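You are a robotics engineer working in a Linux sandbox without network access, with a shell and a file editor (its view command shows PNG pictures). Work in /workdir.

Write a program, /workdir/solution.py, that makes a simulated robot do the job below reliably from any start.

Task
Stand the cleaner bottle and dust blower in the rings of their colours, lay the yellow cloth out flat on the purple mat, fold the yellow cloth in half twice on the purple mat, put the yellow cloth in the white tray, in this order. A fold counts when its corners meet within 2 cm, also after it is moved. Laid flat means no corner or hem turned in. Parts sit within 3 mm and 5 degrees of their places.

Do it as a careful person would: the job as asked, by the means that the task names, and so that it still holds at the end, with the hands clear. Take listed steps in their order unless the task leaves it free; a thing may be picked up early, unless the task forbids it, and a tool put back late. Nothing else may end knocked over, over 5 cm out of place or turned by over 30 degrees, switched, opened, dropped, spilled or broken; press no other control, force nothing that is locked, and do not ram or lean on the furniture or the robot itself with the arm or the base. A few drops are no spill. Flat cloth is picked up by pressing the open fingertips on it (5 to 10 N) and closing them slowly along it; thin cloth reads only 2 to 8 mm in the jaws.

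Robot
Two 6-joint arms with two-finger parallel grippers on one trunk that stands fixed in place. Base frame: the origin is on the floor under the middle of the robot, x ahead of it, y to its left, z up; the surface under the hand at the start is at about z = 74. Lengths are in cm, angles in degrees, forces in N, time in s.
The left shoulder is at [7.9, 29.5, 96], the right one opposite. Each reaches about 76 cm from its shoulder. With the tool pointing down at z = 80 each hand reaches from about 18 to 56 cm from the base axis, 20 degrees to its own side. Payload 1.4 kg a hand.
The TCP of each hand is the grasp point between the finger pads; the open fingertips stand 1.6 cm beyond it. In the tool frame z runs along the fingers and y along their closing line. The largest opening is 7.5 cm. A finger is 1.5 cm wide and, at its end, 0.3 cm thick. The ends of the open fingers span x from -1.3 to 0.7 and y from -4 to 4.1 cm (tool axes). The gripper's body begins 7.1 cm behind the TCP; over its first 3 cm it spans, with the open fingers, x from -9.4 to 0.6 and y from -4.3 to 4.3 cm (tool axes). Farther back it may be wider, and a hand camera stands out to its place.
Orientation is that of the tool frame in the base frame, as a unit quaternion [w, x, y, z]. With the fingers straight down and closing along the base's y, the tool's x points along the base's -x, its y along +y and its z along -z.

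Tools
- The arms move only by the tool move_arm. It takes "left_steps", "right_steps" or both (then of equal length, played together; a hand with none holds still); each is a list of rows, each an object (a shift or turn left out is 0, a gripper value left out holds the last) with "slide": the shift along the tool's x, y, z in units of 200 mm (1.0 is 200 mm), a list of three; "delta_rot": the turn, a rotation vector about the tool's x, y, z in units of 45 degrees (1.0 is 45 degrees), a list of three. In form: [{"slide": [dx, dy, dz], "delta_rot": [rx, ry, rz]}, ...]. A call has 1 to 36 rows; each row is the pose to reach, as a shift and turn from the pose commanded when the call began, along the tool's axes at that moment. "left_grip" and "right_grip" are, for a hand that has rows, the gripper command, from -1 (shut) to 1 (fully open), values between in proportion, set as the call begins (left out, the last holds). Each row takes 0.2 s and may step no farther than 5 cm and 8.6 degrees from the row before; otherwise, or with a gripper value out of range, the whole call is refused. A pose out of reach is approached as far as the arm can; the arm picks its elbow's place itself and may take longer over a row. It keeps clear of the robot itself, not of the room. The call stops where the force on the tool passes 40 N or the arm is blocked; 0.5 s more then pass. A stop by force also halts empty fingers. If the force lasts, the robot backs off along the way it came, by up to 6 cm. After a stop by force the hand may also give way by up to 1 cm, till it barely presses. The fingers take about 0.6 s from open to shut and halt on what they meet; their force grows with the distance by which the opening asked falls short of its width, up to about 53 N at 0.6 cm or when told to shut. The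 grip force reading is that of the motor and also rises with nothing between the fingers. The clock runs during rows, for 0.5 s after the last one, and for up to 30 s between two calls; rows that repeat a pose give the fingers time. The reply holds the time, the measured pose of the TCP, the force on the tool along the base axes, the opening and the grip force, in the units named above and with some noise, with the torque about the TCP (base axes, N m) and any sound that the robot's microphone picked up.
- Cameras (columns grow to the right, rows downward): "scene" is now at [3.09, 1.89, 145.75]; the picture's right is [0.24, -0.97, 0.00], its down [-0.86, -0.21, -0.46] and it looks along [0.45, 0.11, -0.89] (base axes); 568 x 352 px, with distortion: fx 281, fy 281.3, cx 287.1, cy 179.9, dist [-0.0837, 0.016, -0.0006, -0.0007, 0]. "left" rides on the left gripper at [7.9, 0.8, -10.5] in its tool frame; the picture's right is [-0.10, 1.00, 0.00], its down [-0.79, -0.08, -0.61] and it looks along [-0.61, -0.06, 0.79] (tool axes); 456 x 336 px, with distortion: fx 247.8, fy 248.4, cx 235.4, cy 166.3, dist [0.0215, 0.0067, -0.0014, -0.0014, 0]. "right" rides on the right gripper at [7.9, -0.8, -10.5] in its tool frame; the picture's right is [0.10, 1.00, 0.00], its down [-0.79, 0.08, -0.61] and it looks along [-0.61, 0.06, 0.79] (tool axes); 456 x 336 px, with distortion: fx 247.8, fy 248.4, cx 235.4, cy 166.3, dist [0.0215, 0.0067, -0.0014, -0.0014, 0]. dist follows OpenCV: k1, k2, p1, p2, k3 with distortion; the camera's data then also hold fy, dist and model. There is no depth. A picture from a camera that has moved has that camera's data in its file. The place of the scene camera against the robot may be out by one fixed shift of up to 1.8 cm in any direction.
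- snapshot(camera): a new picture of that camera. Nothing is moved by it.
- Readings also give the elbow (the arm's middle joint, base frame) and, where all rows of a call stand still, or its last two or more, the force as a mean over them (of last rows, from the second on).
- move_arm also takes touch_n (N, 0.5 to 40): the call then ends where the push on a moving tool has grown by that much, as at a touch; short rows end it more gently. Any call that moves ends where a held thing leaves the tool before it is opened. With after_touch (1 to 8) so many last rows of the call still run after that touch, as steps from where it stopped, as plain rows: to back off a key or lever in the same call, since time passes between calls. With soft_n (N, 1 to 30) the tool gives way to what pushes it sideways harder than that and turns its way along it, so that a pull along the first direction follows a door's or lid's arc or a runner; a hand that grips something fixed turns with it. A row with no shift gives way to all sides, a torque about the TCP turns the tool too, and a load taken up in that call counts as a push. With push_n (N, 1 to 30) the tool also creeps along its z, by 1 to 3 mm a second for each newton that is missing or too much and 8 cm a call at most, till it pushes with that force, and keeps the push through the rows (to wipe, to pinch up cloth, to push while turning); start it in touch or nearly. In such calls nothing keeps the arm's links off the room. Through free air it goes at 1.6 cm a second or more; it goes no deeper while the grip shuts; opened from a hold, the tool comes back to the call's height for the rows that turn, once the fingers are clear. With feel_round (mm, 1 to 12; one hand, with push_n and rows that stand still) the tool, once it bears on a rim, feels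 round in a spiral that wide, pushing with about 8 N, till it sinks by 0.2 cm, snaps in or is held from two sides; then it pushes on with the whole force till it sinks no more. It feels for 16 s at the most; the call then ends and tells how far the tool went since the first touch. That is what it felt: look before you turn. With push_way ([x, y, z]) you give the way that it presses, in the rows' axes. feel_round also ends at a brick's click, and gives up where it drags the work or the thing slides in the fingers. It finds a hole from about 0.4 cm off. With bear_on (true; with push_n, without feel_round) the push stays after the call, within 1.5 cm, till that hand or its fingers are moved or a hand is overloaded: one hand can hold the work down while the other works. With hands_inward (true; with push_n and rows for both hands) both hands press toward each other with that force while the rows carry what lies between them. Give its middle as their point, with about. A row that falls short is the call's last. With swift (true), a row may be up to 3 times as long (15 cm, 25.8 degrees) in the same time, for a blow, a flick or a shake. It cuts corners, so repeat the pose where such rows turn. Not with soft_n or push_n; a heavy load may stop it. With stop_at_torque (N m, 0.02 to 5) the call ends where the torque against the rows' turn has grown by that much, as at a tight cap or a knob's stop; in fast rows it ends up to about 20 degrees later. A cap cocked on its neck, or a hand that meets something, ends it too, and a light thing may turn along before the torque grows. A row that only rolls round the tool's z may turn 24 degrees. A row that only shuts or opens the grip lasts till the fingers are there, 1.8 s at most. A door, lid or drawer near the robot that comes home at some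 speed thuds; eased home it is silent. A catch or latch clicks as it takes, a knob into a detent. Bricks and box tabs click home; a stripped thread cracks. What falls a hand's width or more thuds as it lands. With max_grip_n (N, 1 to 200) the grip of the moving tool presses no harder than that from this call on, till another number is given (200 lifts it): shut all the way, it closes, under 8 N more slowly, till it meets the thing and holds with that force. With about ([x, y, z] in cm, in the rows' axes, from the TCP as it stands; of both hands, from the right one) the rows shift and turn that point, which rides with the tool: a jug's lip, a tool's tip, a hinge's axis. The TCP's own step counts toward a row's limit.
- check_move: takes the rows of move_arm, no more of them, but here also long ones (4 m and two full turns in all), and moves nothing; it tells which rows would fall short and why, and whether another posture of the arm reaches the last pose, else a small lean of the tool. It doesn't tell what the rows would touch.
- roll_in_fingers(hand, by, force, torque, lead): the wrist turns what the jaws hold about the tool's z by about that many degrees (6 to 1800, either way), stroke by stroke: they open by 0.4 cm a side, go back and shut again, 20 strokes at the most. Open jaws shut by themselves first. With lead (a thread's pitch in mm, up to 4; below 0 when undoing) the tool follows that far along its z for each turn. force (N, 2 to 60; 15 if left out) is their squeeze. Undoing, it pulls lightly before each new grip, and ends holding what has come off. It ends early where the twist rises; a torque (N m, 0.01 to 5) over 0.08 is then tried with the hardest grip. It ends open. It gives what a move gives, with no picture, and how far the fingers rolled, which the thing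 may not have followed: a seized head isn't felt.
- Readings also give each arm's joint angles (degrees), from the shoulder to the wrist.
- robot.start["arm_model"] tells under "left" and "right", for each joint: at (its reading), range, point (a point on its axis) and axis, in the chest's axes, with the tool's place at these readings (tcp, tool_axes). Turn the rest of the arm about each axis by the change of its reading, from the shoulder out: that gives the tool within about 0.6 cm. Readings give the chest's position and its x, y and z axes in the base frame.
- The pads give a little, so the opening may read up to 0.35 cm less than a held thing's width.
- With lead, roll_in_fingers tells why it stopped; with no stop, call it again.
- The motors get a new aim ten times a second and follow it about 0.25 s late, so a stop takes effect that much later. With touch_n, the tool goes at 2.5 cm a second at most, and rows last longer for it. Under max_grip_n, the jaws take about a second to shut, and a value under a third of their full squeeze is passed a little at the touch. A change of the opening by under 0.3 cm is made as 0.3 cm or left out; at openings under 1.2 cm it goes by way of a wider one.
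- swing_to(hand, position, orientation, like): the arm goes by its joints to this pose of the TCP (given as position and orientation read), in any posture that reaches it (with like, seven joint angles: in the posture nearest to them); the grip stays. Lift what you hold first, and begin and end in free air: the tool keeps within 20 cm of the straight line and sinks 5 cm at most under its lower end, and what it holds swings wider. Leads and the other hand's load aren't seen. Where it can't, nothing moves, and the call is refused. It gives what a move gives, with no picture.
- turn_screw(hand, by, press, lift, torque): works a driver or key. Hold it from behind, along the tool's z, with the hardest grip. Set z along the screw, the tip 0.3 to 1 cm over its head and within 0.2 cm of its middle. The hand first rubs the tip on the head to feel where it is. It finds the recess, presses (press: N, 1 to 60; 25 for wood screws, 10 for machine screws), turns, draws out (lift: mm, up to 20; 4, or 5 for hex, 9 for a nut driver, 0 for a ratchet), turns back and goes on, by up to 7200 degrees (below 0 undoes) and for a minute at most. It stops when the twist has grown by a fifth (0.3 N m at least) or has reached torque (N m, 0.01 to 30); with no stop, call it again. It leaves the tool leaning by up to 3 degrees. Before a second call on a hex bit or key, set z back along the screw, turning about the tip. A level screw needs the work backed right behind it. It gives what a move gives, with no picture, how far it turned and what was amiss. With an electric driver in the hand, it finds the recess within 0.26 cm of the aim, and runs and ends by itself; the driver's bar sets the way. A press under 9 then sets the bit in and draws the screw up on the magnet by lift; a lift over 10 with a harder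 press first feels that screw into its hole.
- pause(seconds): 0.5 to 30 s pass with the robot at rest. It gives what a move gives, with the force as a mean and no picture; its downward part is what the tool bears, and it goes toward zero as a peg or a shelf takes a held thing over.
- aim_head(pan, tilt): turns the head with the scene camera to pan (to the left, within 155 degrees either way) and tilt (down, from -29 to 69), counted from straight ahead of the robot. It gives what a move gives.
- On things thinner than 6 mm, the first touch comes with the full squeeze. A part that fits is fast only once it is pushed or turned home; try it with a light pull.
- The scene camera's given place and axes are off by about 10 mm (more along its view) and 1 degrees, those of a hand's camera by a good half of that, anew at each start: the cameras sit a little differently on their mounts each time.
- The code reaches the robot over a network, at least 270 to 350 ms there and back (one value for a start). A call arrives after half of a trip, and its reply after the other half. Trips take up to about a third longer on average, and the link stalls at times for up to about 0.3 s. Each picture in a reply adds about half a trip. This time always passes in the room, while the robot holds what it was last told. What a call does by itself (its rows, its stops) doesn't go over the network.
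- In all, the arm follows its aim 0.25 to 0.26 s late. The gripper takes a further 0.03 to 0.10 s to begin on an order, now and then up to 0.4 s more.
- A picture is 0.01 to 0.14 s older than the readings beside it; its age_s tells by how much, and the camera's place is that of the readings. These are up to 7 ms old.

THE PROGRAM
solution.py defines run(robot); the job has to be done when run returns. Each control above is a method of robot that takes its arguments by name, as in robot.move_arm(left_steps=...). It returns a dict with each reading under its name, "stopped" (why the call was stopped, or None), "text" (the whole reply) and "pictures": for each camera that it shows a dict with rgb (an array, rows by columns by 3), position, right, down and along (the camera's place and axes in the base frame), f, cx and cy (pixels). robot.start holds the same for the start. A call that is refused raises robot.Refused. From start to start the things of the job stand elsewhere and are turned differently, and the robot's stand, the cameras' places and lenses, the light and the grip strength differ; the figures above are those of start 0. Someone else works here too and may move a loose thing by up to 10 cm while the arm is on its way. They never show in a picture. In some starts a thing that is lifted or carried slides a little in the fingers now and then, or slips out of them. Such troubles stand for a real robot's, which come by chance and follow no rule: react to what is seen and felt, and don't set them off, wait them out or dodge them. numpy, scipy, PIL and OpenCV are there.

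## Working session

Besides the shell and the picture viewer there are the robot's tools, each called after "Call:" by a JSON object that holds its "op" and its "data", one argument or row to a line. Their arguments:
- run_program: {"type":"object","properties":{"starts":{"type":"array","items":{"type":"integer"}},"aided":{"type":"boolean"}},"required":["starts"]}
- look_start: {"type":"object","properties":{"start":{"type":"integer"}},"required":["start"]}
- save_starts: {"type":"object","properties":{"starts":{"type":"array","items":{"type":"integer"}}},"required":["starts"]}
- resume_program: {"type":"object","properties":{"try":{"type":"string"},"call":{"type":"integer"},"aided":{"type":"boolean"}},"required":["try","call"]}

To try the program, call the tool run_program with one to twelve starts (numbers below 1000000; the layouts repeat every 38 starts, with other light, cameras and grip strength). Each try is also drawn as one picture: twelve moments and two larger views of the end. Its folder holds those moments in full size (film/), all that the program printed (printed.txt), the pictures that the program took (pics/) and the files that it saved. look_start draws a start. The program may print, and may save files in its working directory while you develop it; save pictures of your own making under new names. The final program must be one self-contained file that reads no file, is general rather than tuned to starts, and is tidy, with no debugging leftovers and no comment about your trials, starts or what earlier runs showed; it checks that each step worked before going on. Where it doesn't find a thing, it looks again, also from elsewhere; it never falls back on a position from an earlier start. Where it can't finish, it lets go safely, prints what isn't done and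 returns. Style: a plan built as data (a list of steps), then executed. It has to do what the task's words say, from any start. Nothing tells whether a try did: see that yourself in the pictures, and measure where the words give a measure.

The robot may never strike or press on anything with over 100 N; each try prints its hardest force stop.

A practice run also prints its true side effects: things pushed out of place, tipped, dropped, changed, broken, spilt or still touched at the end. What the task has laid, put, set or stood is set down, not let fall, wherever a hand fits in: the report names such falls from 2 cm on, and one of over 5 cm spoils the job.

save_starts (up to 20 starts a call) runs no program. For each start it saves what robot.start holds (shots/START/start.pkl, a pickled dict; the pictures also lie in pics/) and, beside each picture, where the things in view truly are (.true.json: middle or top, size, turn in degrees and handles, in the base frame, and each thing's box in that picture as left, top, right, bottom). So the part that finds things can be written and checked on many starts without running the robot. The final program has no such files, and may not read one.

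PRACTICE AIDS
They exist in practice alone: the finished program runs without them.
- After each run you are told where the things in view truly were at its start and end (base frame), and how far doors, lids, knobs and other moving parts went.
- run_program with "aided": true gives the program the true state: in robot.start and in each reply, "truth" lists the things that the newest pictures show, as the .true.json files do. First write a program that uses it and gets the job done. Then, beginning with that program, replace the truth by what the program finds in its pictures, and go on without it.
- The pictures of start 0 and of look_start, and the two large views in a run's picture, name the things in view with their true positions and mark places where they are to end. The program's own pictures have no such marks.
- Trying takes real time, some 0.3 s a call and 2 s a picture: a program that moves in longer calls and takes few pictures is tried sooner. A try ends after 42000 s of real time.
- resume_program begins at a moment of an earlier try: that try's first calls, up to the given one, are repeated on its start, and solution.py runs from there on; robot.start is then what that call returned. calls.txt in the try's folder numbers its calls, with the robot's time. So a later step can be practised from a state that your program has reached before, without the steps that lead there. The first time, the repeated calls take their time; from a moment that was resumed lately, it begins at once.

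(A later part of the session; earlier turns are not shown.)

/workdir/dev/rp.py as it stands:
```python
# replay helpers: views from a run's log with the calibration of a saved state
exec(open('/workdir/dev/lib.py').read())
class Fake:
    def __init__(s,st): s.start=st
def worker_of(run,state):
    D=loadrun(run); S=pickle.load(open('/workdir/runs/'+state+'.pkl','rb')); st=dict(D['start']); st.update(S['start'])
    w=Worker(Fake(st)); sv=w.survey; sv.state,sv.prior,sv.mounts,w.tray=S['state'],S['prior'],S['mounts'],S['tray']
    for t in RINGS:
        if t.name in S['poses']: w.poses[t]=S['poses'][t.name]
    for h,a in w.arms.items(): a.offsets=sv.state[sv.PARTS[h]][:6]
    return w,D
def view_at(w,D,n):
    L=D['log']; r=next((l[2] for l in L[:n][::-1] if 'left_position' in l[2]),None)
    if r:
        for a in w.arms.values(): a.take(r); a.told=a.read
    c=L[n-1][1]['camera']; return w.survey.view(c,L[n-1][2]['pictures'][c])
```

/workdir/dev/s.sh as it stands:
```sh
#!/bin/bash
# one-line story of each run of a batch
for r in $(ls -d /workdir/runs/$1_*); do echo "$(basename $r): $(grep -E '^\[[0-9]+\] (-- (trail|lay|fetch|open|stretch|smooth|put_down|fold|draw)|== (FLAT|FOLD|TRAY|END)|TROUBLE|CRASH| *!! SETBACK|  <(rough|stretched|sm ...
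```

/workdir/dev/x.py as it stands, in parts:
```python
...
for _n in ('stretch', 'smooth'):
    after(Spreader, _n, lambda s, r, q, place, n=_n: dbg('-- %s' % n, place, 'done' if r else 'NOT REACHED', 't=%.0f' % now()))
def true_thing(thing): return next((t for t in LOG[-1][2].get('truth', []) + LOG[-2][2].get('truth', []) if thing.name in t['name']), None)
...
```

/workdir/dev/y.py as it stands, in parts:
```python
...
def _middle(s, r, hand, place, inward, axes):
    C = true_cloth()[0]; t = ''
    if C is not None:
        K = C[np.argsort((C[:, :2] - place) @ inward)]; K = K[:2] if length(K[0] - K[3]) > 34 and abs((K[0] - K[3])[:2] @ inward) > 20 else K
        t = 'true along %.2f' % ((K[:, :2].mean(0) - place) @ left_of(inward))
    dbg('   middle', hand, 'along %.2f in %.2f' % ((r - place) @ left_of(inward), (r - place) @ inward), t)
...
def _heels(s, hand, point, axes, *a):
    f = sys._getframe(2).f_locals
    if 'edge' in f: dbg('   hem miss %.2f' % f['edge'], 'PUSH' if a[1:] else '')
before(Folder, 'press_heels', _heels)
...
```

Call:
{"op": "run_program", "data": {
  "starts": [0,4,6,7,9,11,13,17,19,20,28,30],
  "aided": true
}}

```text
start 0: the program ran to its end; ended at 1665 s after 771 calls; force stops 0; side effects: none; picture: runs/150_start0/film.png
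truly, at the start (base frame, cm): blue screen cleaner bottle middle [42.9, 16.1, 81.2], turned -69.0 degrees; red dust blower middle [60.9, 7.5, 80.4], turned 2.0 degrees; yellow cloth middle [43.9, -23.8, 75.8], its own corners [[37.6, -19.3, 74.1], [36.0, -30.8, 74.1], [51.3, -24.1, 74.1], [43.5, -15.6, 74.5]], 25% lying open; purple mat top [54.6, 8.6, 74.0], turned -90.0 degrees; white tray top [36.8, 46.9, 74.4], turned -90.0 degrees; white tray middle [40.6, 46.9, 75.8], turned -90.0 degrees
truly, at the end (base frame, cm): blue screen cleaner bottle middle [52.9, 52.0, 81.6], turned -23.0 degrees; red dust blower middle [53.0, 41.7, 80.8], turned 39.0 degrees; yellow cloth middle [44.8, 3.7, 74.5], its own corners [[47.7, -7.3, 74.7], [45.3, -7.7, 74.9], [45.2, -8.3, 75.2], [45.0, -6.6, 76.5]], 26% lying open; purple mat top [54.6, 8.6, 74.0], turned -90.0 degrees; white tray top [36.8, 46.9, 74.4], turned -90.0 degrees; white tray middle [40.6, 46.9, 75.8], turned -90.0 degrees; disk holder middle [37.6, 74.8, 75.6], turned -90.0 degrees
Once more, since again: lay the yellow cloth flat on the mat.
Once more, since again: lay the yellow cloth flat on the mat.
Stopped: time cap. Not done: lay the yellow cloth flat on the mat; fold the yellow cloth in half; fold the yellow cloth in half again; put the yellow cloth in the tray.

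start 4: the program ran to its end; ended at 1519 s after 637 calls; force stops 0; side effects: none; picture: runs/150_start4/film.png
truly, at the start (base frame, cm): blue screen cleaner bottle middle [49.1, 24.4, 81.2], turned 36.0 degrees; red dust blower middle [50.1, 7.2, 80.4], turned 51.0 degrees; yellow cloth middle [43.5, -26.6, 75.7], its own corners [[40.3, -21.2, 74.1], [33.9, -28.8, 74.3], [50.4, -29.6, 74.1], [47.3, -19.0, 74.1]], 27% lying open; purple mat top [54.6, 8.6, 74.0], turned -90.0 degrees; white tray top [36.8, 46.9, 74.4], turned -90.0 degrees; white tray middle [40.6, 46.9, 75.8], turned -90.0 degrees; red-taped hard disk middle [37.6, 74.8, 79.6], turned -90.0 degrees; disk holder middle [37.6, 74.8, 75.6], turned -90.0 degrees
truly, at the end (base frame, cm): blue screen cleaner bottle middle [53.0, 52.1, 81.6], turned 69.0 degrees; red dust blower middle [53.0, 41.8, 80.8], turned 93.0 degrees; yellow cloth middle [44.8, -16.3, 75.2], its own corners [[51.5, -34.0, 74.1], [49.9, -15.6, 74.1], [37.3, 4.7, 75.8], [46.0, -13.0, 74.1]], 32% lying open; purple mat top [54.6, 8.6, 74.0], turned -90.0 degrees; white tray top [36.8, 46.9, 74.4], turned -90.0 degrees; white tray middle [40.6, 46.9, 75.8], turned -90.0 degrees; disk holder middle [37.6, 74.8, 75.6], turned -90.0 degrees
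Once more, since the yellow cloth does not lie folded twice on the mat: lay the yellow cloth flat on the mat.
Stopped: time cap. Not done: lay the yellow cloth flat on the mat; fold the yellow cloth in half; fold the yellow cloth in half again; put the yellow cloth in the tray.

start 6: the program ran to its end; ended at 1578 s after 727 calls; force stops 0; side effects: none; picture: runs/150_start6/film.png
truly, at the start (base frame, cm): blue screen cleaner bottle middle [49.2, 10.1, 81.2], turned 89.0 degrees; red dust blower middle [37.9, 0.4, 80.4], turned 87.0 degrees; yellow cloth middle [39.1, -34.7, 75.8], its own corners [[34.4, -30.3, 74.1], [31.2, -40.1, 74.1], [46.5, -34.6, 74.1], [38.6, -27.0, 74.7]], 25% lying open; purple mat top [49.6, -1.4, 74.0], turned -90.0 degrees; white tray top [31.8, 36.9, 74.4], turned -90.0 degrees; white tray middle [35.6, 36.9, 75.8], turned -90.0 degrees; red-taped hard disk middle [32.6, 64.8, 79.6], turned -90.0 degrees; disk holder middle [32.6, 64.8, 75.6], turned -90.0 degrees; hard disk middle [32.6, 78.2, 80.4], turned -90.0 degrees; blue hold-down bar middle [32.6, 84.8, 86.1], turned -90.0 degrees; disk dock middle [32.6, 84.8, 80.7], turned -90.0 degrees
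truly, at the end (base frame, cm): blue screen cleaner bottle middle [48.1, 41.9, 81.6], turned 130.0 degrees; red dust blower middle [48.1, 32.0, 80.8], turned 164.0 degrees; yellow cloth middle [31.9, 37.1, 74.8], its own corners [[22.7, 28.6, 74.7], [23.2, 28.7, 74.9], [24.4, 29.4, 76.1], [23.4, 29.4, 74.5]], 26% lying open; purple mat top [49.6, -1.4, 74.0], turned -90.0 degrees; white tray top [31.8, 36.9, 74.4], turned -90.0 degrees; white tray middle [35.6, 36.9, 75.8], turned -90.0 degrees; red-taped hard disk middle [32.6, 64.8, 79.6], turned -90.0 degrees; disk holder middle [32.6, 64.8, 75.6], turned -90.0 degrees
Once more, since again: lay the yellow cloth flat on the mat.

start 7: the program ran to its end; ended at 1523 s after 602 calls; force stops 0; side effects: none; picture: runs/150_start7/film.png
truly, at the start (base frame, cm): blue screen cleaner bottle middle [50.0, 16.2, 81.2], turned -26.0 degrees; red dust blower middle [31.4, 22.7, 80.4], turned 3.0 degrees; yellow cloth middle [47.6, -32.1, 75.9], its own corners [[46.0, -26.2, 74.1], [38.4, -33.7, 74.1], [53.2, -36.9, 74.1], [50.0, -25.2, 74.6]], 25% lying open; purple mat top [49.6, 3.6, 74.0], turned -90.0 degrees; white tray top [31.8, 41.9, 74.4], turned -90.0 degrees; white tray middle [35.6, 41.9, 75.8], turned -90.0 degrees; red-taped hard disk middle [32.6, 69.8, 79.6], turned -90.0 degrees; disk holder middle [32.6, 69.8, 75.6], turned -90.0 degrees; hard disk middle [32.6, 83.2, 80.4], turned -90.0 degrees
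truly, at the end (base frame, cm): blue screen cleaner bottle middle [47.9, 47.0, 81.6], turned 14.0 degrees; red dust blower middle [48.0, 37.1, 80.8], turned 74.0 degrees; yellow cloth middle [58.3, 7.4, 75.0], its own corners [[43.7, 24.2, 74.4], [55.1, 13.8, 74.1], [62.7, -17.5, 74.2], [55.1, 14.3, 74.1]], 27% lying open; purple mat top [49.6, 3.6, 74.0], turned -90.0 degrees; white tray top [31.8, 41.9, 74.4], turned -90.0 degrees; white tray middle [35.6, 41.9, 75.8], turned -90.0 degrees; red-taped hard disk middle [32.6, 69.8, 79.6], turned -90.0 degrees; disk holder middle [32.6, 69.8, 75.6], turned -90.0 degrees
Once more, since again: lay the yellow cloth flat on the mat.
Stopped: time cap. Not done: lay the yellow cloth flat on the mat; fold the yellow cloth in half; fold the yellow cloth in half again; put the yellow cloth in the tray.

start 9: the program ran to its end; ended at 1396 s after 640 calls; force stops 0; side effects: none; picture: runs/150_start9/film.png
truly, at the start (base frame, cm): blue screen cleaner bottle middle [41.1, 13.7, 81.2], turned -42.0 degrees; red dust blower middle [38.4, 1.0, 80.4], turned -60.0 degrees; yellow cloth middle [43.7, -37.0, 76.0], its own corners [[39.2, -33.6, 74.1], [36.5, -43.1, 74.1], [51.5, -36.6, 74.1], [42.5, -29.6, 76.3]], 24% lying open; purple mat top [49.6, 3.6, 74.0], turned -90.0 degrees; white tray top [31.8, 41.9, 74.4], turned -90.0 degrees; white tray middle [35.6, 41.9, 75.8], turned -90.0 degrees; red-taped hard disk middle [32.6, 69.8, 79.6], turned -90.0 degrees; disk holder middle [32.6, 69.8, 75.6], turned -90.0 degrees; hard disk middle [32.6, 83.2, 80.4], turned -90.0 degrees
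truly, at the end (base frame, cm): blue screen cleaner bottle middle [48.0, 46.9, 81.6], turned 7.0 degrees; red dust blower middle [48.0, 36.9, 80.8], turned -10.0 degrees; yellow cloth middle [31.7, 42.2, 74.9], its own corners [[22.8, 35.3, 74.6], [23.6, 33.6, 74.8], [23.6, 32.9, 75.2], [24.0, 34.2, 75.2]], 27% lying open; purple mat top [49.6, 3.6, 74.0], turned -90.0 degrees; white tray top [31.8, 41.9, 74.4], turned -90.0 degrees; white tray middle [35.6, 41.9, 75.8], turned -90.0 degrees; red-taped hard disk middle [32.6, 69.8, 79.6], turned -90.0 degrees; disk holder middle [32.6, 69.8, 75.6], turned -90.0 degrees
Once more, since the yellow cloth does not lie folded twice on the mat: lay the yellow cloth flat on the mat.

start 11: the program ran to its end; ended at 1569 s after 646 calls; force stops 0; side effects: none; picture: runs/150_start11/film.png
truly, at the start (base frame, cm): blue screen cleaner bottle middle [43.2, -5.4, 81.2], turned 118.0 degrees; red dust blower middle [47.1, 7.5, 80.4], turned 110.0 degrees; yellow cloth middle [51.2, -30.3, 75.8], its own corners [[46.8, -26.7, 74.1], [43.6, -37.5, 74.9], [58.3, -29.8, 74.1], [52.0, -20.6, 74.1]], 28% lying open; purple mat top [59.6, 3.6, 74.0], turned -90.0 degrees; white tray top [41.8, 41.9, 74.4], turned -90.0 degrees; white tray middle [45.6, 41.9, 75.8], turned -90.0 degrees; red-taped hard disk middle [42.6, 69.8, 79.6], turned -90.0 degrees; disk holder middle [42.6, 69.8, 75.6], turned -90.0 degrees; hard disk middle [42.6, 83.2, 80.4], turned -90.0 degrees
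truly, at the end (base frame, cm): blue screen cleaner bottle middle [58.1, 47.0, 81.6], turned 178.0 degrees; red dust blower middle [58.1, 37.0, 80.8], turned 133.0 degrees; yellow cloth middle [53.3, 4.1, 74.7], its own corners [[49.5, 11.6, 74.1], [50.0, 17.6, 74.2], [32.2, -1.2, 74.5], [61.8, -14.7, 74.1]], 58% lying open; purple mat top [59.6, 3.6, 74.0], turned -90.0 degrees; white tray top [41.8, 41.9, 74.4], turned -90.0 degrees; white tray middle [45.6, 41.9, 75.8], turned -90.0 degrees; red-taped hard disk middle [42.6, 69.8, 79.6], turned -90.0 degrees; disk holder middle [42.6, 69.8, 75.6], turned -90.0 degrees
Once more, since again: lay the yellow cloth flat on the mat.
Stopped: time cap. Not done: lay the yellow cloth flat on the mat; fold the yellow cloth in half; fold the yellow cloth in half again; put the yellow cloth in the tray.

start 13: the program ran to its end; ended at 1393 s after 597 calls; force stops 0; side effects: none; picture: runs/150_start13/film.png
truly, at the start (base frame, cm): blue screen cleaner bottle middle [42.1, 4.7, 81.2], turned -74.0 degrees; red dust blower middle [52.4, 14.5, 80.4], turned 80.0 degrees; yellow cloth middle [39.1, -29.8, 75.9], its own corners [[33.8, -26.7, 74.1], [32.7, -36.9, 74.1], [44.0, -30.2, 74.1], [38.2, -20.1, 74.1]], 26% lying open; purple mat top [54.6, 8.6, 74.0], turned -90.0 degrees; white tray top [36.8, 46.9, 74.4], turned -90.0 degrees; white tray middle [40.6, 46.9, 75.8], turned -90.0 degrees
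truly, at the end (base frame, cm): blue screen cleaner bottle middle [53.1, 52.0, 81.6], turned -14.0 degrees; red dust blower middle [53.0, 42.1, 80.8], turned 113.0 degrees; yellow cloth middle [43.8, 3.9, 74.6], its own corners [[42.1, -8.3, 74.1], [46.6, -7.3, 74.5], [44.8, -7.9, 74.1], [40.6, -5.0, 74.1]], 28% lying open; purple mat top [54.6, 8.6, 74.0], turned -90.0 degrees; white tray top [36.8, 46.9, 74.4], turned -90.0 degrees; white tray middle [40.6, 46.9, 75.8], turned -90.0 degrees; disk holder middle [37.6, 74.8, 75.6], turned -90.0 degrees
Once more, since the yellow cloth does not lie folded twice on the mat: lay the yellow cloth flat on the mat.
Stopped: time cap. Not done: lay the yellow cloth flat on the mat; fold the yellow cloth in half; fold the yellow cloth in half again; put the yellow cloth in the tray.

start 17: the program ran to its end; ended at 1713 s after 760 calls; force stops 0; side effects: none; picture: runs/150_start17/film.png
truly, at the start (base frame, cm): blue screen cleaner bottle middle [48.7, -5.1, 81.2], turned -162.0 degrees; red dust blower middle [48.8, 9.2, 80.4], turned 52.0 degrees; yellow cloth middle [52.7, -32.6, 75.7], its own corners [[50.0, -27.2, 74.1], [43.7, -36.0, 74.3], [59.5, -34.9, 74.1], [55.4, -25.3, 74.1]], 26% lying open; purple mat top [54.6, 3.6, 74.0], turned -90.0 degrees; white tray top [36.8, 41.9, 74.4], turned -90.0 degrees; white tray middle [40.6, 41.9, 75.8], turned -90.0 degrees; red-taped hard disk middle [37.6, 69.8, 79.6], turned -90.0 degrees; disk holder middle [37.6, 69.8, 75.6], turned -90.0 degrees; hard disk middle [37.6, 83.2, 80.4], turned -90.0 degrees
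truly, at the end (base frame, cm): blue screen cleaner bottle middle [52.9, 47.0, 81.6], turned -98.0 degrees; red dust blower middle [52.8, 36.9, 80.8], turned 85.0 degrees; yellow cloth middle [43.8, -0.4, 74.2], its own corners [[24.9, -16.2, 74.9], [58.6, -17.7, 74.1], [63.0, 15.5, 74.5], [28.0, 19.2, 74.1]], 99% lying open; purple mat top [54.6, 3.6, 74.0], turned -90.0 degrees; white tray top [36.7, 41.9, 74.4], turned -90.0 degrees; white tray middle [40.6, 41.9, 75.8], turned -90.0 degrees; red-taped hard disk middle [37.6, 69.8, 79.6], turned -90.0 degrees; disk holder middle [37.6, 69.8, 75.6], turned -90.0 degrees
Stopped: time cap. Not done: lay the yellow cloth flat on the mat; fold the yellow cloth in half; fold the yellow cloth in half again; put the yellow cloth in the tray.

start 19: the program ran to its end; ended at 1541 s after 722 calls; force stops 0; side effects: none; picture: runs/150_start19/film.png
truly, at the start (base frame, cm): blue screen cleaner bottle middle [38.4, 24.7, 81.2], turned -97.0 degrees; red dust blower middle [31.0, 6.6, 80.4], turned -94.0 degrees; yellow cloth middle [48.4, -26.4, 75.9], its own corners [[44.4, -21.8, 74.1], [38.3, -30.5, 75.1], [56.9, -28.7, 74.1], [51.8, -18.6, 74.1]], 25% lying open; purple mat top [49.6, 8.6, 74.0], turned -90.0 degrees; white tray top [31.8, 46.9, 74.4], turned -90.0 degrees; white tray middle [35.6, 46.9, 75.8], turned -90.0 degrees
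truly, at the end (base frame, cm): blue screen cleaner bottle middle [48.0, 51.9, 81.6], turned -54.0 degrees; red dust blower middle [47.9, 41.9, 80.8], turned -1.0 degrees; yellow cloth middle [44.5, -21.1, 75.5], its own corners [[43.2, -20.0, 74.1], [40.2, -22.1, 74.4], [38.3, -10.3, 74.5], [47.0, -11.8, 74.1]], 21% lying open; purple mat top [49.6, 8.6, 74.0], turned -90.0 degrees; white tray top [31.8, 46.9, 74.4], turned -90.0 degrees; white tray middle [35.6, 46.9, 75.8], turned -90.0 degrees; disk holder middle [32.6, 74.8, 75.6], turned -90.0 degrees
Once more, since again: lay the yellow cloth flat on the mat.
Stopped: time cap. Not done: lay the yellow cloth flat on the mat; fold the yellow cloth in half; fold the yellow cloth in half again; put the yellow cloth in the tray.

start 20: the program ran to its end; ended at 1383 s after 628 calls; force stops 0; side effects: none; picture: runs/150_start20/film.png
truly, at the start (base frame, cm): blue screen cleaner bottle middle [46.3, 17.3, 81.2], turned -64.0 degrees; red dust blower middle [37.2, 22.2, 80.4], turned 153.0 degrees; yellow cloth middle [39.8, -32.1, 75.8], its own corners [[36.9, -27.0, 74.1], [31.0, -35.6, 74.1], [44.9, -36.0, 74.1], [42.7, -24.6, 74.8]], 25% lying open; purple mat top [54.6, 3.6, 74.0], turned -90.0 degrees; white tray top [36.8, 41.9, 74.4], turned -90.0 degrees; white tray middle [40.6, 41.9, 75.8], turned -90.0 degrees; red-taped hard disk middle [37.6, 69.8, 79.6], turned -90.0 degrees; disk holder middle [37.6, 69.8, 75.6], turned -90.0 degrees
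truly, at the end (base frame, cm): blue screen cleaner bottle middle [52.9, 46.9, 81.6], turned -27.0 degrees; red dust blower middle [53.0, 36.8, 80.8], turned -155.0 degrees; yellow cloth middle [36.5, 42.7, 74.8], its own corners [[27.5, 35.3, 74.5], [27.5, 34.5, 74.6], [27.5, 34.3, 75.3], [28.3, 36.8, 76.8]], 27% lying open; purple mat top [54.6, 3.6, 74.0], turned -90.0 degrees; white tray top [36.8, 41.9, 74.4], turned -90.0 degrees; white tray middle [40.6, 41.9, 75.8], turned -90.0 degrees; red-taped hard disk middle [37.6, 69.8, 79.6], turned -90.0 degrees; disk holder middle [37.6, 69.8, 75.6], turned -90.0 degrees
Once more, since the yellow cloth does not lie folded twice on the mat: lay the yellow cloth flat on the mat.

start 28: the program ran to its end; ended at 1533 s after 702 calls; force stops 0; side effects: none; picture: runs/150_start28/film.png
truly, at the start (base frame, cm): blue screen cleaner bottle middle [35.1, 5.8, 81.2], turned 109.0 degrees; red dust blower middle [46.9, 4.6, 80.4], turned 139.0 degrees; yellow cloth middle [46.6, -24.6, 76.0], its own corners [[41.3, -21.8, 74.1], [41.4, -32.5, 74.1], [52.6, -24.6, 74.2], [43.0, -16.3, 76.6]], 26% lying open; purple mat top [54.6, 8.6, 74.0], turned -90.0 degrees; white tray top [41.2, 28.9, 74.4], turned -94.0 degrees; white tray middle [45.0, 28.7, 75.8], turned -94.0 degrees; red-taped hard disk middle [37.6, 74.8, 79.6], turned -90.0 degrees; disk holder middle [37.6, 74.8, 75.6], turned -90.0 degrees
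truly, at the end (base frame, cm): blue screen cleaner bottle middle [60.4, 34.9, 81.6], turned 146.0 degrees; red dust blower middle [57.9, 25.2, 80.8], turned -166.0 degrees; yellow cloth middle [57.0, -22.3, 75.8], its own corners [[52.7, -21.5, 75.2], [47.9, -18.0, 74.4], [52.1, -20.1, 74.8], [53.3, -24.2, 74.1]], 17% lying open; purple mat top [54.6, 8.6, 74.0], turned -90.0 degrees; white tray top [43.3, 34.0, 74.4], turned -103.0 degrees; white tray middle [47.1, 33.1, 75.8], turned -103.0 degrees; disk holder middle [37.6, 74.8, 75.6], turned -90.0 degrees
Stopped: time cap. Not done: lay the yellow cloth flat on the mat; fold the yellow cloth in half; fold the yellow cloth in half again; put the yellow cloth in the tray.

start 30: the program ran to its end; ended at 1524 s after 688 calls; force stops 0; side effects: none; picture: runs/150_start30/film.png
truly, at the start (base frame, cm): blue screen cleaner bottle middle [55.0, -0.1, 81.2], turned -155.0 degrees; red dust blower middle [35.8, -9.2, 80.4], turned -31.0 degrees; yellow cloth middle [49.3, -45.5, 75.9], its own corners [[44.4, -42.4, 74.1], [43.2, -53.0, 74.2], [59.3, -44.5, 74.1], [49.0, -36.8, 74.1]], 25% lying open; purple mat top [54.6, -6.4, 74.0], turned -90.0 degrees; white tray top [36.8, 31.9, 74.4], turned -90.0 degrees; red-taped hard disk middle [37.6, 59.8, 79.6], turned -90.0 degrees; white tray middle [40.6, 31.9, 75.8], turned -90.0 degrees; disk holder middle [37.6, 59.8, 75.6], turned -90.0 degrees; hard disk middle [37.6, 73.2, 80.4], turned -90.0 degrees; hard disk middle [37.6, 77.0, 80.4], turned -90.0 degrees; blue hold-down bar middle [37.6, 79.8, 86.1], turned -90.0 degrees
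truly, at the end (base frame, cm): blue screen cleaner bottle middle [53.1, 36.8, 81.6], turned -114.0 degrees; red dust blower middle [52.8, 26.9, 80.8], turned 65.0 degrees; yellow cloth middle [36.5, 33.5, 74.8], its own corners [[26.9, 25.5, 74.6], [28.0, 25.3, 74.7], [28.2, 25.6, 75.3], [27.0, 27.0, 74.5]], 26% lying open; purple mat top [54.6, -6.4, 74.0], turned -90.0 degrees; white tray top [36.8, 31.9, 74.4], turned -90.0 degrees; red-taped hard disk middle [37.6, 59.8, 79.6], turned -90.0 degrees; white tray middle [40.6, 31.9, 75.8], turned -90.0 degrees; disk holder middle [37.6, 59.8, 75.6], turned -90.0 degrees; hard disk middle [37.6, 73.2, 80.4], turned -90.0 degrees; hard disk middle [37.6, 77.0, 80.4], turned -90.0 degrees; blue hold-down bar middle [37.6, 79.8, 86.1], turned -90.0 degrees
Once more, since again: lay the yellow cloth flat on the mat.
```

```bash
cd /workdir; bash dev/s.sh 150 900 | sed -E 's/@[0-9]+//g; s/\[8.00F\]//g; s/[a-z_]+<[a-z_<>]+//g; s/fold_once fold_twice/FF/g; s/put_down//g; s/NOT REACHED/NR/g'; for r in runs/150_*; do echo "== $r"; grep -E ">> (strip|PACKET|TRAY|draw [HL])|side miss|-- fold_twice" $r/dbg.txt | sed -E 's/^\[[0-9]+\] +//; s/\(-?0.0 -?0.0 0.[0-9]\)//' | awk '/side miss/{sm=sm" "$3; next} /fold_twice/{f=1;p=0;next} /strip/{if(f)print $0" sm"sm; if(f)sm=""; f=0; next} /PACKET/{if(p++)next} {print}' | cut -c1-140; done
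```

```text
150_start0: OPEN T T R =0.68 Z- s30 =0.96 s21 =0.97 s30 =1.00 == FLAT FF !!the corners of the yellow cloth do not meet  == FOLD BAD seen 2.03 longest 18.9 draw_into_tray !!the corners of the yellow cloth do not meet  == TRAY BAD seen 2.68 longest 19.1 !!again   OPEN fetch OPEN T T R =0.41 R =0.67 T R =0.78 T R =0.48 T R =0.62 Z- s30 =0.78 s01 =0.98 == FLAT FF !!the corners of the yellow cloth do not meet  == FOLD BAD seen 3.20 longest 18.3 !!again    == END 
150_start11: OPEN T T R =0.66 R =0.73 Z- s30 =1.00 == FLAT FF == FOLD ok seen 1.39 longest 18.3 draw_into_tray !!the corners of the yellow cloth do not meet  == TRAY BAD seen 1.21 longest 19.1 !!again   OPEN fetch OPEN T T R =0.47 T R =0.40 T T R =0.41 T R =0.36 R =0.32 OPEN T T R =0.55 R =0.49 T R =0.63 R =0.54 T R =0.57  == END 
150_start13: OPEN T T R =0.64 R =0.61 T R =0.48 R =0.41 OPEN T !!did not come along T<g  OPEN T !!did not come along T<g  OPEN T T R =0.59 R =0.80 R =0.71 T R =0.66 R =0.60 Z s21 =0.82 s30 =0.96 s23 =0.94 s30 =0.98 == FLAT FF !!does not lie folded twice on the mat    == END 
150_start17: OPEN T T R =0.42 R =0.84 T R =0.60 T T R =0.31 T R =0.38 OPEN T T T R =0.56 T R =0.55 R =0.59 T R =0.47 R =0.58 Z s21 =0.68 s30 =0.66 s21 =0.69 Z s21 =0.72 s30 =0.88 s01 =0.88 s21 =0.89 s30 =0.92 s21 =0.93 s01 =0.92 s23 =0.94 lay (-1.00, 8.00) s30 =0.97 smooth 1 =0.97 s21 =0.99 s01 =1.00 s23 =1.00 s30 =0.99  == END 
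150_start19: OPEN T T R =0.79 Z- s30 =0.65 Z s21 =0.99 smooth 0 =0.99 s01 =1.00 s30 =0.99 == FLAT FF !!the corners of the yellow cloth do not meet  == FOLD BAD seen 2.79 longest 18.8 draw_into_tray !!the corners of the yellow cloth do not meet  == TRAY BAD seen 2.40 longest 18.9 !!again   OPEN fetch OPEN T T R =0.80 Z- s30 =0.66 s21 =0.99 s30 =0.99 smooth 3 =0.99 s23 =1.00 s21 =1.00 lay (-1.00, 8.00) s30 =0.59 OPEN T  == END 
150_start20: OPEN T T R =0.58 R =0.60 T R =0.66 Z- s30 =0.98 == FLAT FF !!does not lie folded twice on the mat   OPEN T T T T R =0.30 T R =0.49 T R =0.85 Z- s30 =0.99 s30 =0.99 == FLAT FF !!the corners of the yellow cloth do not meet  == FOLD BAD seen 2.90 longest 19.0 draw_into_tray !!the corners of the yellow cloth do not meet  == TRAY BAD seen 2.84 longest 18.3 == END 
150_start28: OPEN T T R =0.91 Z- s30 =0.76 s23 NR s30 NR s21 NR smooth 0 =0.75 smooth 1 =0.75 Z s21 NR =0.59 OPEN T T R =0.89 Z- s30 NR =0.65 s30 NR s21 NR Z- s30 =0.79 s23 NR s30 =0.94 s21 NR s23 NR s30 =0.94 lay (-1.00, 8.00) s30 =0.90 s21 NR s01 =0.96 s21 NR s23 NR lay (-1.00, 8.00) s30 =0.92 s21 NR s01 =0.96 s23 NR lay (-1.00, 8.00) s30 =0.92 s21 NR s01 =0.96 s23 NR lay (-1.00, 8.00) s30 =0.87 s21 NR s01 =0.94 s21 NR s23 NR smooth 2 NR s30 =0.93 lay (-1.00, 8.00) s30 NR =0.56 OPEN T  == END 
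150_start30: OPEN T T R =0.69 R =0.80 Z- s30 =0.61 Z s21 =0.81 !!the hands do not get at the yellow cloth   s30 =0.90 s01 =0.97 s21 =0.99 == FLAT FF !!the corners of the yellow cloth do not meet  == FOLD BAD seen 2.53 longest 18.2 draw_into_tray !!the corners of the yellow cloth do not meet  == TRAY BAD seen 2.22 longest 18.8 !!again   OPEN fetch OPEN T T R =0.58 R =0.76 Z- s30 =0.97 s01 =0.98 == FLAT FF !!the corners of the yellow cloth do not meet  == FOLD BAD seen 2.12 longest 18.3 draw_into_tray == TRAY ok seen 1.90 longest 18.9 == END 
150_start4: OPEN T T R =0.34 T R =0.48 R =0.67 Z- s30 =0.98 == FLAT FF !!does not lie folded twice on the mat   OPEN T T R =0.65 R =0.61 T R =0.40 R =0.72 R !!did not come along R  Z-[8.80F] !!the hands do not get at the yellow cloth   OPEN !!the fingers came up empty   OPEN T T R =0.75 R =0.80 Z s21 =0.51 OPEN T T  == END 
150_start6: OPEN T T R =0.75 Z- s30 =0.96 s23 =1.00 == FLAT FF !!the corners of the yellow cloth do not meet  == FOLD BAD seen 2.27 longest 18.5 draw_into_tray !!the corners of the yellow cloth do not meet  == TRAY BAD seen 2.57 longest 19.9 !!again   OPEN fetch OPEN T T R =0.66 R =0.80 Z- s30 =0.61 Z s21 =0.75 !!the hands do not get at the yellow cloth   s30 =0.95 s23 =1.00 == FLAT FF !!the corners of the yellow cloth do not meet  == FOLD BAD seen 2.93 longest 18.4 draw_into_tray !!the corners of the yellow cloth do not meet  == TRAY BAD seen 2.62 longest 18.3 == END 
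150_start7: OPEN T T R =0.85 Z- s30 =0.78 s21 =0.87 s01 =0.99 == FLAT FF !!the corners of the yellow cloth do not meet  == FOLD BAD seen 2.70 longest 18.8 draw_into_tray !!the corners of the yellow cloth do not meet  == TRAY BAD seen 2.65 longest 20.0 !!again   OPEN fetch OPEN T T R =0.77 T R =0.35 R =0.32 T R =0.52 T R =0.62 OPEN T T T R =0.53 T R =0.50 T T R =0.26  == END 
150_start9: OPEN T T R =0.34 OPEN T T R =0.61 R =0.76 Z- s30 =0.99 == FLAT FF !!does not lie folded twice on the mat   OPEN T T R =0.51 R =0.64 T R =0.64 Z- s30 =0.98 == FLAT FF !!the corners of the yellow cloth do not meet  == FOLD BAD seen 2.35 longest 18.7 draw_into_tray == TRAY ok seen 1.96 longest 18.8 == END 
== runs/150_start0
>> strip L [0.77 0.23] R [0.56 0.44] lens T 35.4 B 35.6 z [0.3 0.2 0.8 0.1] sm -0.10
>> PACKET max 2.90  (0.3 0.2 0.2) (2.8 -0.4 0.1) (2.6 -1.0 0.9)
>> draw HIGH
>> TRAY max 3.67  (0.3 -0.2 0.5) (3.0 -1.9 0.5) (2.6 -2.5 1.2)
>> strip L [-0.09 -0.35] R [0.62 0.81] lens T 33.5 B 34.6 z [1.4 0.3 2.  0.6] sm -1.65 -0.20
>> PACKET max 3.32  (-1.7 1.7 0.9) (-1.5 2.3 1.2) (-2.6 1.0 2.5)
== runs/150_start11
>> strip L [ 0.77 -0.1 ] R [0.16 0.56] lens T 34.8 B 35.5 z [0.6 0.1 0.9 0.1] sm -0.05
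>> PACKET max 1.75  (1.6 -0.6 0.2) (1.6 0.1 0.3) (0.6 0.0 1.3)
>> draw LOW
>> TRAY max 1.54  (1.4 -0.6 0.7) (1.2 0.1 0.7) (0.5 -0.1 1.8)
== runs/150_start13
>> strip L [ 1.28 -0.04] R [-0.18  0.24] lens T 34.8 B 35.1 z [0.8 0.9 0.1 0.1] sm 0.85 -0.05
>> PACKET max 6.44  (3.1 1.8 0.1) (6.2 -1.6 0.5) (5.1 -0.0 0.1)
== runs/150_start17
== runs/150_start19
>> strip L [ 0.01 -0.64] R [2.68 1.31] lens T 33.7 B 35.6 z [0.3 0.1 0.3 0.5] sm 0.65 0.00
>> PACKET max 2.98  (1.2 -0.9 0.1) (2.8 -1.1 0.5) (0.9 -2.6 0.8)
>> draw LOW
>> TRAY max 2.93  (0.6 -0.9 0.6) (1.0 -1.1 1.4) (-0.9 -2.7 1.3)
== runs/150_start20
>> strip L [ 0.32 -1.03] R [ 0.61 -0.27] lens T 34.6 B 35.4 z [0.3 0.2 0.2 0.1] sm 0.20
>> PACKET max 7.62  (-0.9 7.0 0.1) (-0.9 5.2 0.3) (0.2 -0.5 1.0)
>> strip L [ 0.56 -0.05] R [1.36 1.8 ] lens T 33.8 B 35.6 z [0.6 0.6 2.2 0.4] sm -0.40
>> PACKET max 3.30  (0.9 0.1 0.2) (1.2 0.1 0.7) (-1.6 -0.5 2.3)
>> draw LOW
>> TRAY max 3.28  (0.8 -0.0 0.6) (1.0 -0.0 1.3) (-1.5 -0.8 2.8)
== runs/150_start28
== runs/150_start30
>> strip L [ 0.53 -0.74] R [ 1.06 -0.13] lens T 35.1 B 35.7 z [0.3 0.1 0.5 1.1] sm 0.40
>> PACKET max 2.69  (0.6 0.3 0.2) (2.1 -0.3 1.6) (2.0 -1.7 0.7)
>> draw HIGH
>> TRAY max 1.96  (0.4 0.2 0.7) (1.1 -0.3 1.8) (0.9 -1.6 1.2)
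>> strip L [ 0.66 -0.38] R [-0.38 -0.16] lens T 35.1 B 35.3 z [0.4 0.1 1.4 0.7] sm 0.40
>> PACKET max 2.25  (1.6 -0.1 0.1) (1.6 -1.5 0.3) (1.3 -1.5 1.2)
>> draw LOW
>> TRAY max 2.01  (1.5 0.1 0.6) (1.7 -1.0 0.7) (1.4 -1.2 1.3)
== runs/150_start4
>> strip L [0.54 0.6 ] R [1.31 1.39] lens T 34.2 B 35.0 z [0.2 0.3 0.5 0.1] sm -0.60 -0.25
>> PACKET max 4.94  (3.8 -2.6 0.1) (1.2 -0.7 0.1) (-0.9 -1.1 0.7)
== runs/150_start6
>> strip L [0.92 0.03] R [0.6  0.68] lens T 34.6 B 35.3 z [0.3 0.3 0.3 0.1] sm -0.35
>> PACKET max 2.33  (1.6 0.2 0.1) (2.0 -0.8 0.4) (1.5 -1.7 0.7)
>> draw HIGH
>> TRAY max 2.03  (1.1 -0.1 0.5) (0.9 -1.2 0.8) (0.5 -1.9 1.1)
>> strip L [ 0.95 -0.64] R [0.93 0.15] lens T 34.8 B 35.6 z [1.3 0.5 1.2 0.1] sm 0.45
>> PACKET max 2.87  (1.5 1.0 0.1) (1.8 0.3 0.1) (2.0 -1.4 1.5)
>> draw LOW
>> TRAY max 2.34  (0.8 0.7 0.7) (0.7 0.2 0.9) (0.0 -1.0 2.1)
== runs/150_start7
>> strip L [ 0.4  -0.31] R [ 0.99 -0.07] lens T 35.3 B 35.5 z [0.5 0.7 0.3 0.1] sm 0.10
>> PACKET max 2.94  (2.0 0.2 0.1) (2.1 2.1 0.1) (1.3 0.2 0.5)
>> draw LOW
>> TRAY max 1.99  (1.5 -0.3 0.5) (1.3 1.5 0.7) (-0.0 0.1 1.0)
== runs/150_start9
>> strip L [ 1.21 -0.93] R [ 0.84 -0.2 ] lens T 34.8 B 35.5 z [1.4 0.1 1.  0.4] sm 0.40
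>> PACKET max 5.28  (1.8 -0.3 0.1) (5.2 -1.0 0.3) (2.2 0.8 1.0)
>> strip L [-0.17  0.65] R [1.17 0.49] lens T 34.6 B 34.4 z [0.8 0.4 0.4 0.5] sm 0.60 -0.10
>> PACKET max 3.41  (1.6 -0.3 0.1) (3.3 -0.6 0.5) (1.9 -1.1 0.5)
>> draw HIGH
>> TRAY max 2.60  (1.7 -0.8 0.8) (2.4 -0.8 1.2) (1.1 -1.2 1.2)
```

```bash
cd /workdir && for r in runs/14[5-8]_*; do echo == $r; grep -E ">> (carried|PACKET)|apart" $r/dbg.txt | cut -c1-150 | head -12; done; for r in runs/150_*; do if grep -q PACKET $r/dbg.txt; then echo "== $r"; awk '/-- fold_twice/{f=1} /PACKET/{f=0} f' $r/dbg.txt | grep -E "fold_twice|pinched left L|middle|apart|hem miss|notch|>> carried" | sed -E 's/^\[([0-9]+)\] -- fold_twice \(\)/\n@\1/; s/^\[[0-9]+\] +//; s/middle (l|r)[a-z]+ along/\1/; s/true along/t/; s/hem miss/hm/; s/notch [-0-9.na]+ sides/e/; s/apart told [0-9.]+ is ([0-9.]+) left \[ *[-0-9.]+ +[-0-9.]+ +([-0-9.]+) *\] gap ([0-9.]+) right \[ *[-0-9.]+ +[-0-9.]+ +([-0-9.]+) *\] gap ([0-9.]+)/ap \1 h \2 \4 g \3 \5/; s/>> pinched left//; s/ z \[.*//; s/>> carried max [0-9.]+//' | tr '\n' ' ' | sed 's/@/\n@/g' | tr -s ' '; echo; fi; done
```

```text
== runs/145_start17
[37]    apart told 15.75 is 15.40 left [66.15 -2.49 20.08] gap 0.18 right [ 56.6  -14.57  20.43] gap 0.18
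[38] >> carried max 19.74 (-0.0 0.0 3.2) (-12.7 -14.8 0.1) (0.7 -5.4 0.1) (-1.0 -1.0 4.1)
[39]    apart told 15.75 is 15.27 left [43.27 13.75  1.73] gap 0.18 right [33.75  1.81  1.89] gap 0.18
[40] >> carried max 16.19 (-0.0 0.0 0.5) (-1.2 -16.1 0.1) (7.0 -8.9 0.1) (0.3 -1.1 0.2)
[45] >> PACKET max 16.19 (-0.0 0.0 0.5) (-1.2 -16.1 0.1) (7.0 -8.9 0.1) (0.3 -1.1 0.2)
== runs/146_start19
== runs/147_start17
[89]    apart told 13.45 is 12.73 left [47.57 10.31  0.7 ] gap 0.21 right [38.62  1.25  2.13] gap 0.31
[92]    apart told 15.05 is 13.92 left [65.54 -2.85 19.74] gap 0.18 right [ 57.15 -13.95  20.54] gap 0.31
[93] >> carried max 5.82 (-0.0 0.0 6.2) (-1.0 1.7 5.6) (0.5 -0.2 2.5) (0.7 -3.8 6.3)
[94]    apart told 15.05 is 14.22 left [42.91 13.85  1.54] gap 0.18 right [34.06  2.73  2.06] gap 0.31
[95] >> carried max 5.10 (-0.0 0.0 0.1) (1.8 -0.2 0.1) (5.0 -0.8 0.1) (1.6 -4.0 0.4)
[100] >> PACKET max 4.97 (-0.0 0.0 0.1) (1.8 -0.2 0.1) (4.9 -0.9 0.1) (1.5 -4.0 0.4)
== runs/148_start17
[93]    apart told 13.86 is 13.66 left [65.03 -3.28 18.86] gap 0.21 right [ 57.09 -14.4   19.63] gap 0.39
[94] >> carried max 2.97 (-0.0 0.0 4.3) (-0.2 -0.3 3.3) (0.6 -0.8 3.3) (1.9 -1.7 4.9)
[95]    apart told 13.86 is 14.81 left [43.03 13.91  1.  ] gap 0.21 right [34.05  2.13  1.33] gap 0.39
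[96] >> carried max 1.84 (-0.0 0.0 0.1) (1.4 -0.6 0.1) (1.4 -0.3 0.1) (-0.3 -0.5 0.6)
[101] >> PACKET max 1.84 (-0.0 0.0 0.1) (1.4 -0.6 0.1) (1.4 -0.3 0.1) (-0.3 -0.5 0.6)
[102] >> PACKET max 1.84 (-0.0 0.0 0.1) (1.4 -0.6 0.1) (1.4 -0.3 0.1) (-0.3 -0.5 0.6)
== runs/150_start0
 
@312 t=640 l -0.04 in 0.09 t -0.12 r 0.30 in -0.15 t 0.14 e [-0.23 -0.35] hm -0.29 PUSH hm -0.29 e [0.11 0.45] hm 0.28 e [0.31 0.09] hm 0.20 e [-0.04 -0.11] ap 16.24 h 1.46 0.81 g 0.29 0.26 L [0.35 0.1 ] R [ 0.58 -0.24] lens T 31.0 B 30.7 ap 16.81 h 21.86 21.24 g 0.28 0.26 (-0.0 0.0 7.7) (1.0 0.3 7.7) (3.4 -1.3 6.3) (5.8 -1.5 6.7) ap 16.55 h 1.51 2.02 g 0.28 0.26 (-0.0 0.0 0.1) (0.3 0.2 0.2) (2.8 -0.4 0.1) (2.6 -1.0 0.9) 
@696 t=1538 l -0.07 in 0.08 t 0.02 r 0.55 in -0.13 t 0.01 e [ 0.04 -0.53] hm -0.24 PUSH hm -0.24 e [ 0.44 -0.11] hm 0.16 PUSH hm 0.16 e [0.33 0.1 ] ap 16.33 h 0.9 1.11 g 0.24 0.23 L [-0.11 0.85] R [1.24 0.87] lens T 28.0 B 28.0 ap 16.66 h 21.24 21.22 g 0.24 0.23 (-0.0 0.0 5.1) (-0.2 0.8 7.1) (1.8 1.3 6.7) (4.0 -0.1 8.0) ap 16.73 h 1.66 2.03 g 0.24 0.23 (-0.0 0.0 0.7) (-1.7 1.7 0.9) (-1.5 2.3 1.2) (-2.7 0.9 2.5) 
== runs/150_start11
 
@303 t=627 l -0.08 in 0.08 t 0.33 r 0.55 in 0.03 t 0.03 e [0.47 0.24] hm 0.36 e [0.4 0.17] ap 15.28 h 0.85 1.25 g 0.19 0.28 L [0.86 0.69] R [0.22 0.35] lens T 32.5 B 32.1 ap 16.13 h 21.69 21.66 g 0.19 0.28 (-0.0 0.0 5.8) (1.3 0.3 5.2) (2.1 -0.4 5.2) (4.2 -0.6 6.5) ap 15.90 h 1.68 2.05 g 0.19 0.28 (-0.0 0.0 0.1) (1.5 -0.6 0.2) (1.6 0.1 0.3) (0.6 0.0 1.3) 
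== runs/150_start13
 
@525 t=1261 l -0.19 in 0.13 t -0.46 r 0.05 in 0.19 t -0.03 e [-0.73 -0.62] hm -0.67 e [0.61 0.51] hm 0.56 e [0.99 1.77] hm 1.38 e [-0.74 -0.61] hm -0.67 e [0.13 0.16] ap 14.78 h 0.8 1.6 g 0.20 0.30 L [ 0.3 -1.63] R [-0.43 0.43] lens T 28.5 B 30.5 ap 15.58 h 21.58 21.21 g 0.20 0.30 (-0.0 0.0 8.9) (1.7 -0.5 6.3) (4.4 -4.3 4.7) (4.2 -3.1 5.6) ap 15.24 h 1.87 2.38 g 0.17 0.26 (-0.0 0.0 0.1) (3.4 1.9 0.1) (6.4 -1.5 0.5) (5.5 0.0 0.1) !! SETBACK the yellow cloth does not lie folded twice on the mat lying<lying<lying<fold_twice 
== runs/150_start19
 
@363 t=748 l -0.23 in 0.17 t -0.62 r 0.19 in -0.09 t 0.60 e [-0.19 -0.04] hm -0.11 PUSH hm -0.11 e [0.53 0.38] ap 15.62 h 0.64 1.2 g 0.19 0.30 L [-0.06 0.08] R [2.31 1.14] lens T 29.7 B 30.7 ap 15.97 h 21.59 21.46 g 0.23 0.30 (-0.0 0.0 7.0) (-0.1 -0.8 6.1) (0.3 -2.0 5.1) (0.3 -3.6 7.3) ap 16.10 h 1.86 1.94 g 0.23 0.30 (-0.0 0.0 0.3) (1.1 -0.9 0.1) (2.6 -1.1 0.6) (0.8 -2.7 0.8) 
== runs/150_start20
 
@285 t=602 l -0.18 in 0.22 t 0.42 r 0.42 in -0.50 t -0.07 e [ 0.21 -0.12] ap 14.56 h 0.71 2.02 g 0.20 0.20 L [ 0.73 -0.44] R [ 0.51 -0.49] lens T 29.0 B 29.0 ap 17.03 h 21.75 21.52 g 0.20 0.20 (-0.0 0.0 5.4) (0.2 5.5 6.9) (2.0 3.1 6.8) (2.6 -2.7 6.5) ap 17.31 h 1.58 1.54 g 0.20 0.20 (-0.0 0.0 0.4) (-0.9 7.0 0.1) (-0.8 5.3 0.3) (0.2 -0.5 1.0) !! SETBACK the yellow cloth does not lie folded twice on the mat lying<lying<lying<fold_twice 
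@566 t=1262 l -0.25 in 0.22 t -0.29 r 0.43 in -0.37 t 0.37 e [-0.26 -0.42] ap 15.24 h 0.9 1.64 g 0.18 0.32 L [0.36 0.04] R [0.56 2.72] lens T 29.5 B 32.2 ap 15.42 h 21.16 20.79 g 0.18 0.32 (-0.0 0.0 4.7) (1.9 -0.3 4.2) (2.5 -0.5 4.4) (4.7 -1.8 7.6) ap 15.66 h 1.66 2.07 g 0.18 0.28 (-0.0 0.0 0.1) (1.0 0.2 0.2) (1.1 0.2 0.8) (-1.6 -0.4 2.3) 
== runs/150_start30
 
@358 t=774 l -0.04 in -0.13 t -0.11 r 0.17 in 0.05 t -0.06 e [ 0.16 -0.02] ap 15.67 h 0.5 1.78 g 0.19 0.36 L [ 0.46 -0.52] R [ 1.04 -0.42] lens T 30.4 B 30.5 ap 15.77 h 21.28 21.04 g 0.19 0.36 (-0.0 0.0 6.2) (0.5 0.5 5.9) (3.3 -2.3 4.9) (2.2 -3.9 5.4) ap 16.24 h 1.44 2.08 g 0.19 0.34 (-0.0 0.0 0.1) (0.6 0.4 0.2) (2.1 -0.3 1.7) (2.0 -1.7 0.7) 
@625 t=1395 l 0.05 in -0.08 t -0.14 r 0.13 in 0.02 t 0.23 e [0.52 0.21] ap 14.48 h 0.77 1.99 g 0.19 0.31 L [ 0.69 -0.22] R [ 0.14 -0.02] lens T 31.9 B 32.1 ap 15.29 h 21.45 21.79 g 0.20 0.31 (-0.0 0.0 5.8) (1.5 0.4 5.3) (1.6 -1.9 5.4) (3.8 -2.4 6.2) ap 15.36 h 1.59 2.4 g 0.19 0.31 (-0.0 0.0 0.1) (1.7 -0.1 0.2) (1.8 -1.5 0.2) (1.5 -1.5 1.0) 
== runs/150_start4
 
@283 t=628 l -0.04 in 0.37 t 0.17 r 0.51 in 0.16 t 0.46 e [-0.83 -1.03] hm -0.93 e [0.47 0.07] ap 14.50 h 0.92 2.24 g 0.20 0.34 L [-0.11 -0.63] R [1.43 1.25] lens T 29.5 B 31.3 ap 15.52 h 21.86 21.76 g 0.20 0.34 (-0.0 0.0 5.7) (-1.2 -2.2 4.1) (0.7 -1.3 6.6) (3.3 -1.9 9.0) ap 15.50 h 1.97 2.26 g 0.20 0.31 (-0.0 0.0 0.2) (3.8 -2.6 0.1) (1.2 -0.7 0.1) (-1.0 -1.1 0.6) !! SETBACK the yellow cloth does not lie folded twice on the mat lying<lying<lying<fold_twice 
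== runs/150_start6
 
@308 t=647 l -0.00 in -0.26 t 0.28 r 0.56 in -0.40 t 0.11 e [-0.16 -0.56] hm -0.36 PUSH hm -0.36 e [ 0.35 -0.11] ap 15.16 h 0.83 1.94 g 0.19 0.38 L [0.51 0.34] R [0.85 0.11] lens T 29.2 B 28.9 ap 15.71 h 21.38 21.64 g 0.19 0.38 (-0.0 0.0 7.6) (0.0 -0.3 7.2) (1.3 -3.5 6.8) (2.4 -4.8 7.3) ap 16.07 h 1.61 2.2 g 0.19 0.38 (-0.0 0.0 0.1) (1.6 0.2 0.1) (2.0 -0.8 0.5) (1.6 -1.7 0.7) 
@665 t=1451 l -0.00 in -0.31 t -0.11 r 0.44 in -0.41 t 0.11 e [-0.22 -0.36] ap 16.85 h 0.23 1.3 g 0.19 0.26 L [ 0.89 -0.42] R [ 1.25 -0.37] lens T 29.1 B 29.1 ap 17.00 h 21.61 21.71 g 0.19 0.26 (-0.0 0.0 8.0) (2.0 0.6 7.7) (3.4 -2.3 7.0) (5.3 -5.0 7.2) ap 17.43 h 1.51 1.96 g 0.19 0.26 (-0.0 0.0 0.1) (1.5 1.0 0.1) (1.8 0.3 0.2) (2.0 -1.4 1.5) 
== runs/150_start7
 
@278 t=600 l -0.35 in 0.12 t 0.05 r 0.03 in 0.04 t -0.23 e [0.37 0.41] ap 14.51 h 0.45 1.95 g 0.88 0.70 L [ 0.18 -0.65] R [1.14 0.23] lens T 31.1 B 31.9 ap 15.15 h 22.11 21.28 g 0.85 0.70 (-0.0 0.0 6.6) (-0.6 -0.5 5.4) (2.5 0.7 4.8) (3.1 -1.3 5.8) ap 15.74 h 1.71 2.24 g 0.88 0.33 (-0.0 0.0 0.1) (2.0 0.2 0.1) (2.1 2.1 0.1) (1.3 0.2 0.5) 
== runs/150_start9
 
@308 t=679 l -0.16 in -0.08 t 0.10 r 0.04 in 0.32 t -0.15 e [0.45 0.14] hm 0.29 e [0.89 0.56] hm 0.72 e [ 0.21 -0.24] hm -0.01 PUSH hm -0.01 e [ 0.13 -0.23] ap 14.94 h 0.66 1.12 g 0.18 0.29 L [ 1.41 -0.32] R [ 0.42 -0.3 ] lens T 29.0 B 29.0 ap 15.62 h 21.51 21.38 g 0.20 0.29 (-0.0 0.0 8.2) (1.9 0.3 6.4) (2.8 -2.8 3.4) (3.7 -1.0 6.5) ap 15.39 h 1.6 2.26 g 0.18 0.26 (-0.0 0.0 0.1) (1.7 -0.1 0.1) (5.2 -0.8 0.3) (1.9 0.8 1.0) !! SETBACK the yellow cloth does not lie folded twice on the mat lying<lying<lying<fold_twice 
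@578 t=1275 l -0.02 in -0.07 t 0.58 r 0.63 in 0.36 t -0.17 e [ 0.46 -0.14] ap 14.88 h 0.48 1.25 g 0.18 0.64 L [-0.03 0.64] R [1.42 0.06] lens T 30.6 B 30.0 ap 15.68 h 21.61 21.08 g 0.18 0.64 (-0.0 0.0 6.7) (0.4 -0.1 6.4) (1.7 -1.9 4.7) (1.7 -3.0 6.3) ap 15.54 h 1.95 2.21 g 0.18 0.31 (-0.0 0.0 0.2) (1.6 -0.3 0.1) (3.2 -0.7 0.6) (1.9 -1.1 0.5) 
```

```bash
cd /workdir && cat > dev/g5.py <<'EOF'
import sys,pickle,subprocess
specs=[]
for run in sys.argv[2:]:
    E=pickle.load(open(f'/workdir/runs/{run}/log.pkl','rb'))['extra']; ns=[]; last=0
    for t,n in E:
        if t==sys.argv[1] and n-last>6: ns.append(n)
        if t==sys.argv[1]: last=n
    if ns: specs.append(run+':'+','.join(map(str,ns)))
print(*specs)
EOF
python dev/tv.py x.9 c6 w15 mark $(python dev/g5.py folded_twice $(cd runs; ls -d 150_*))
```

```text
(no output)
```

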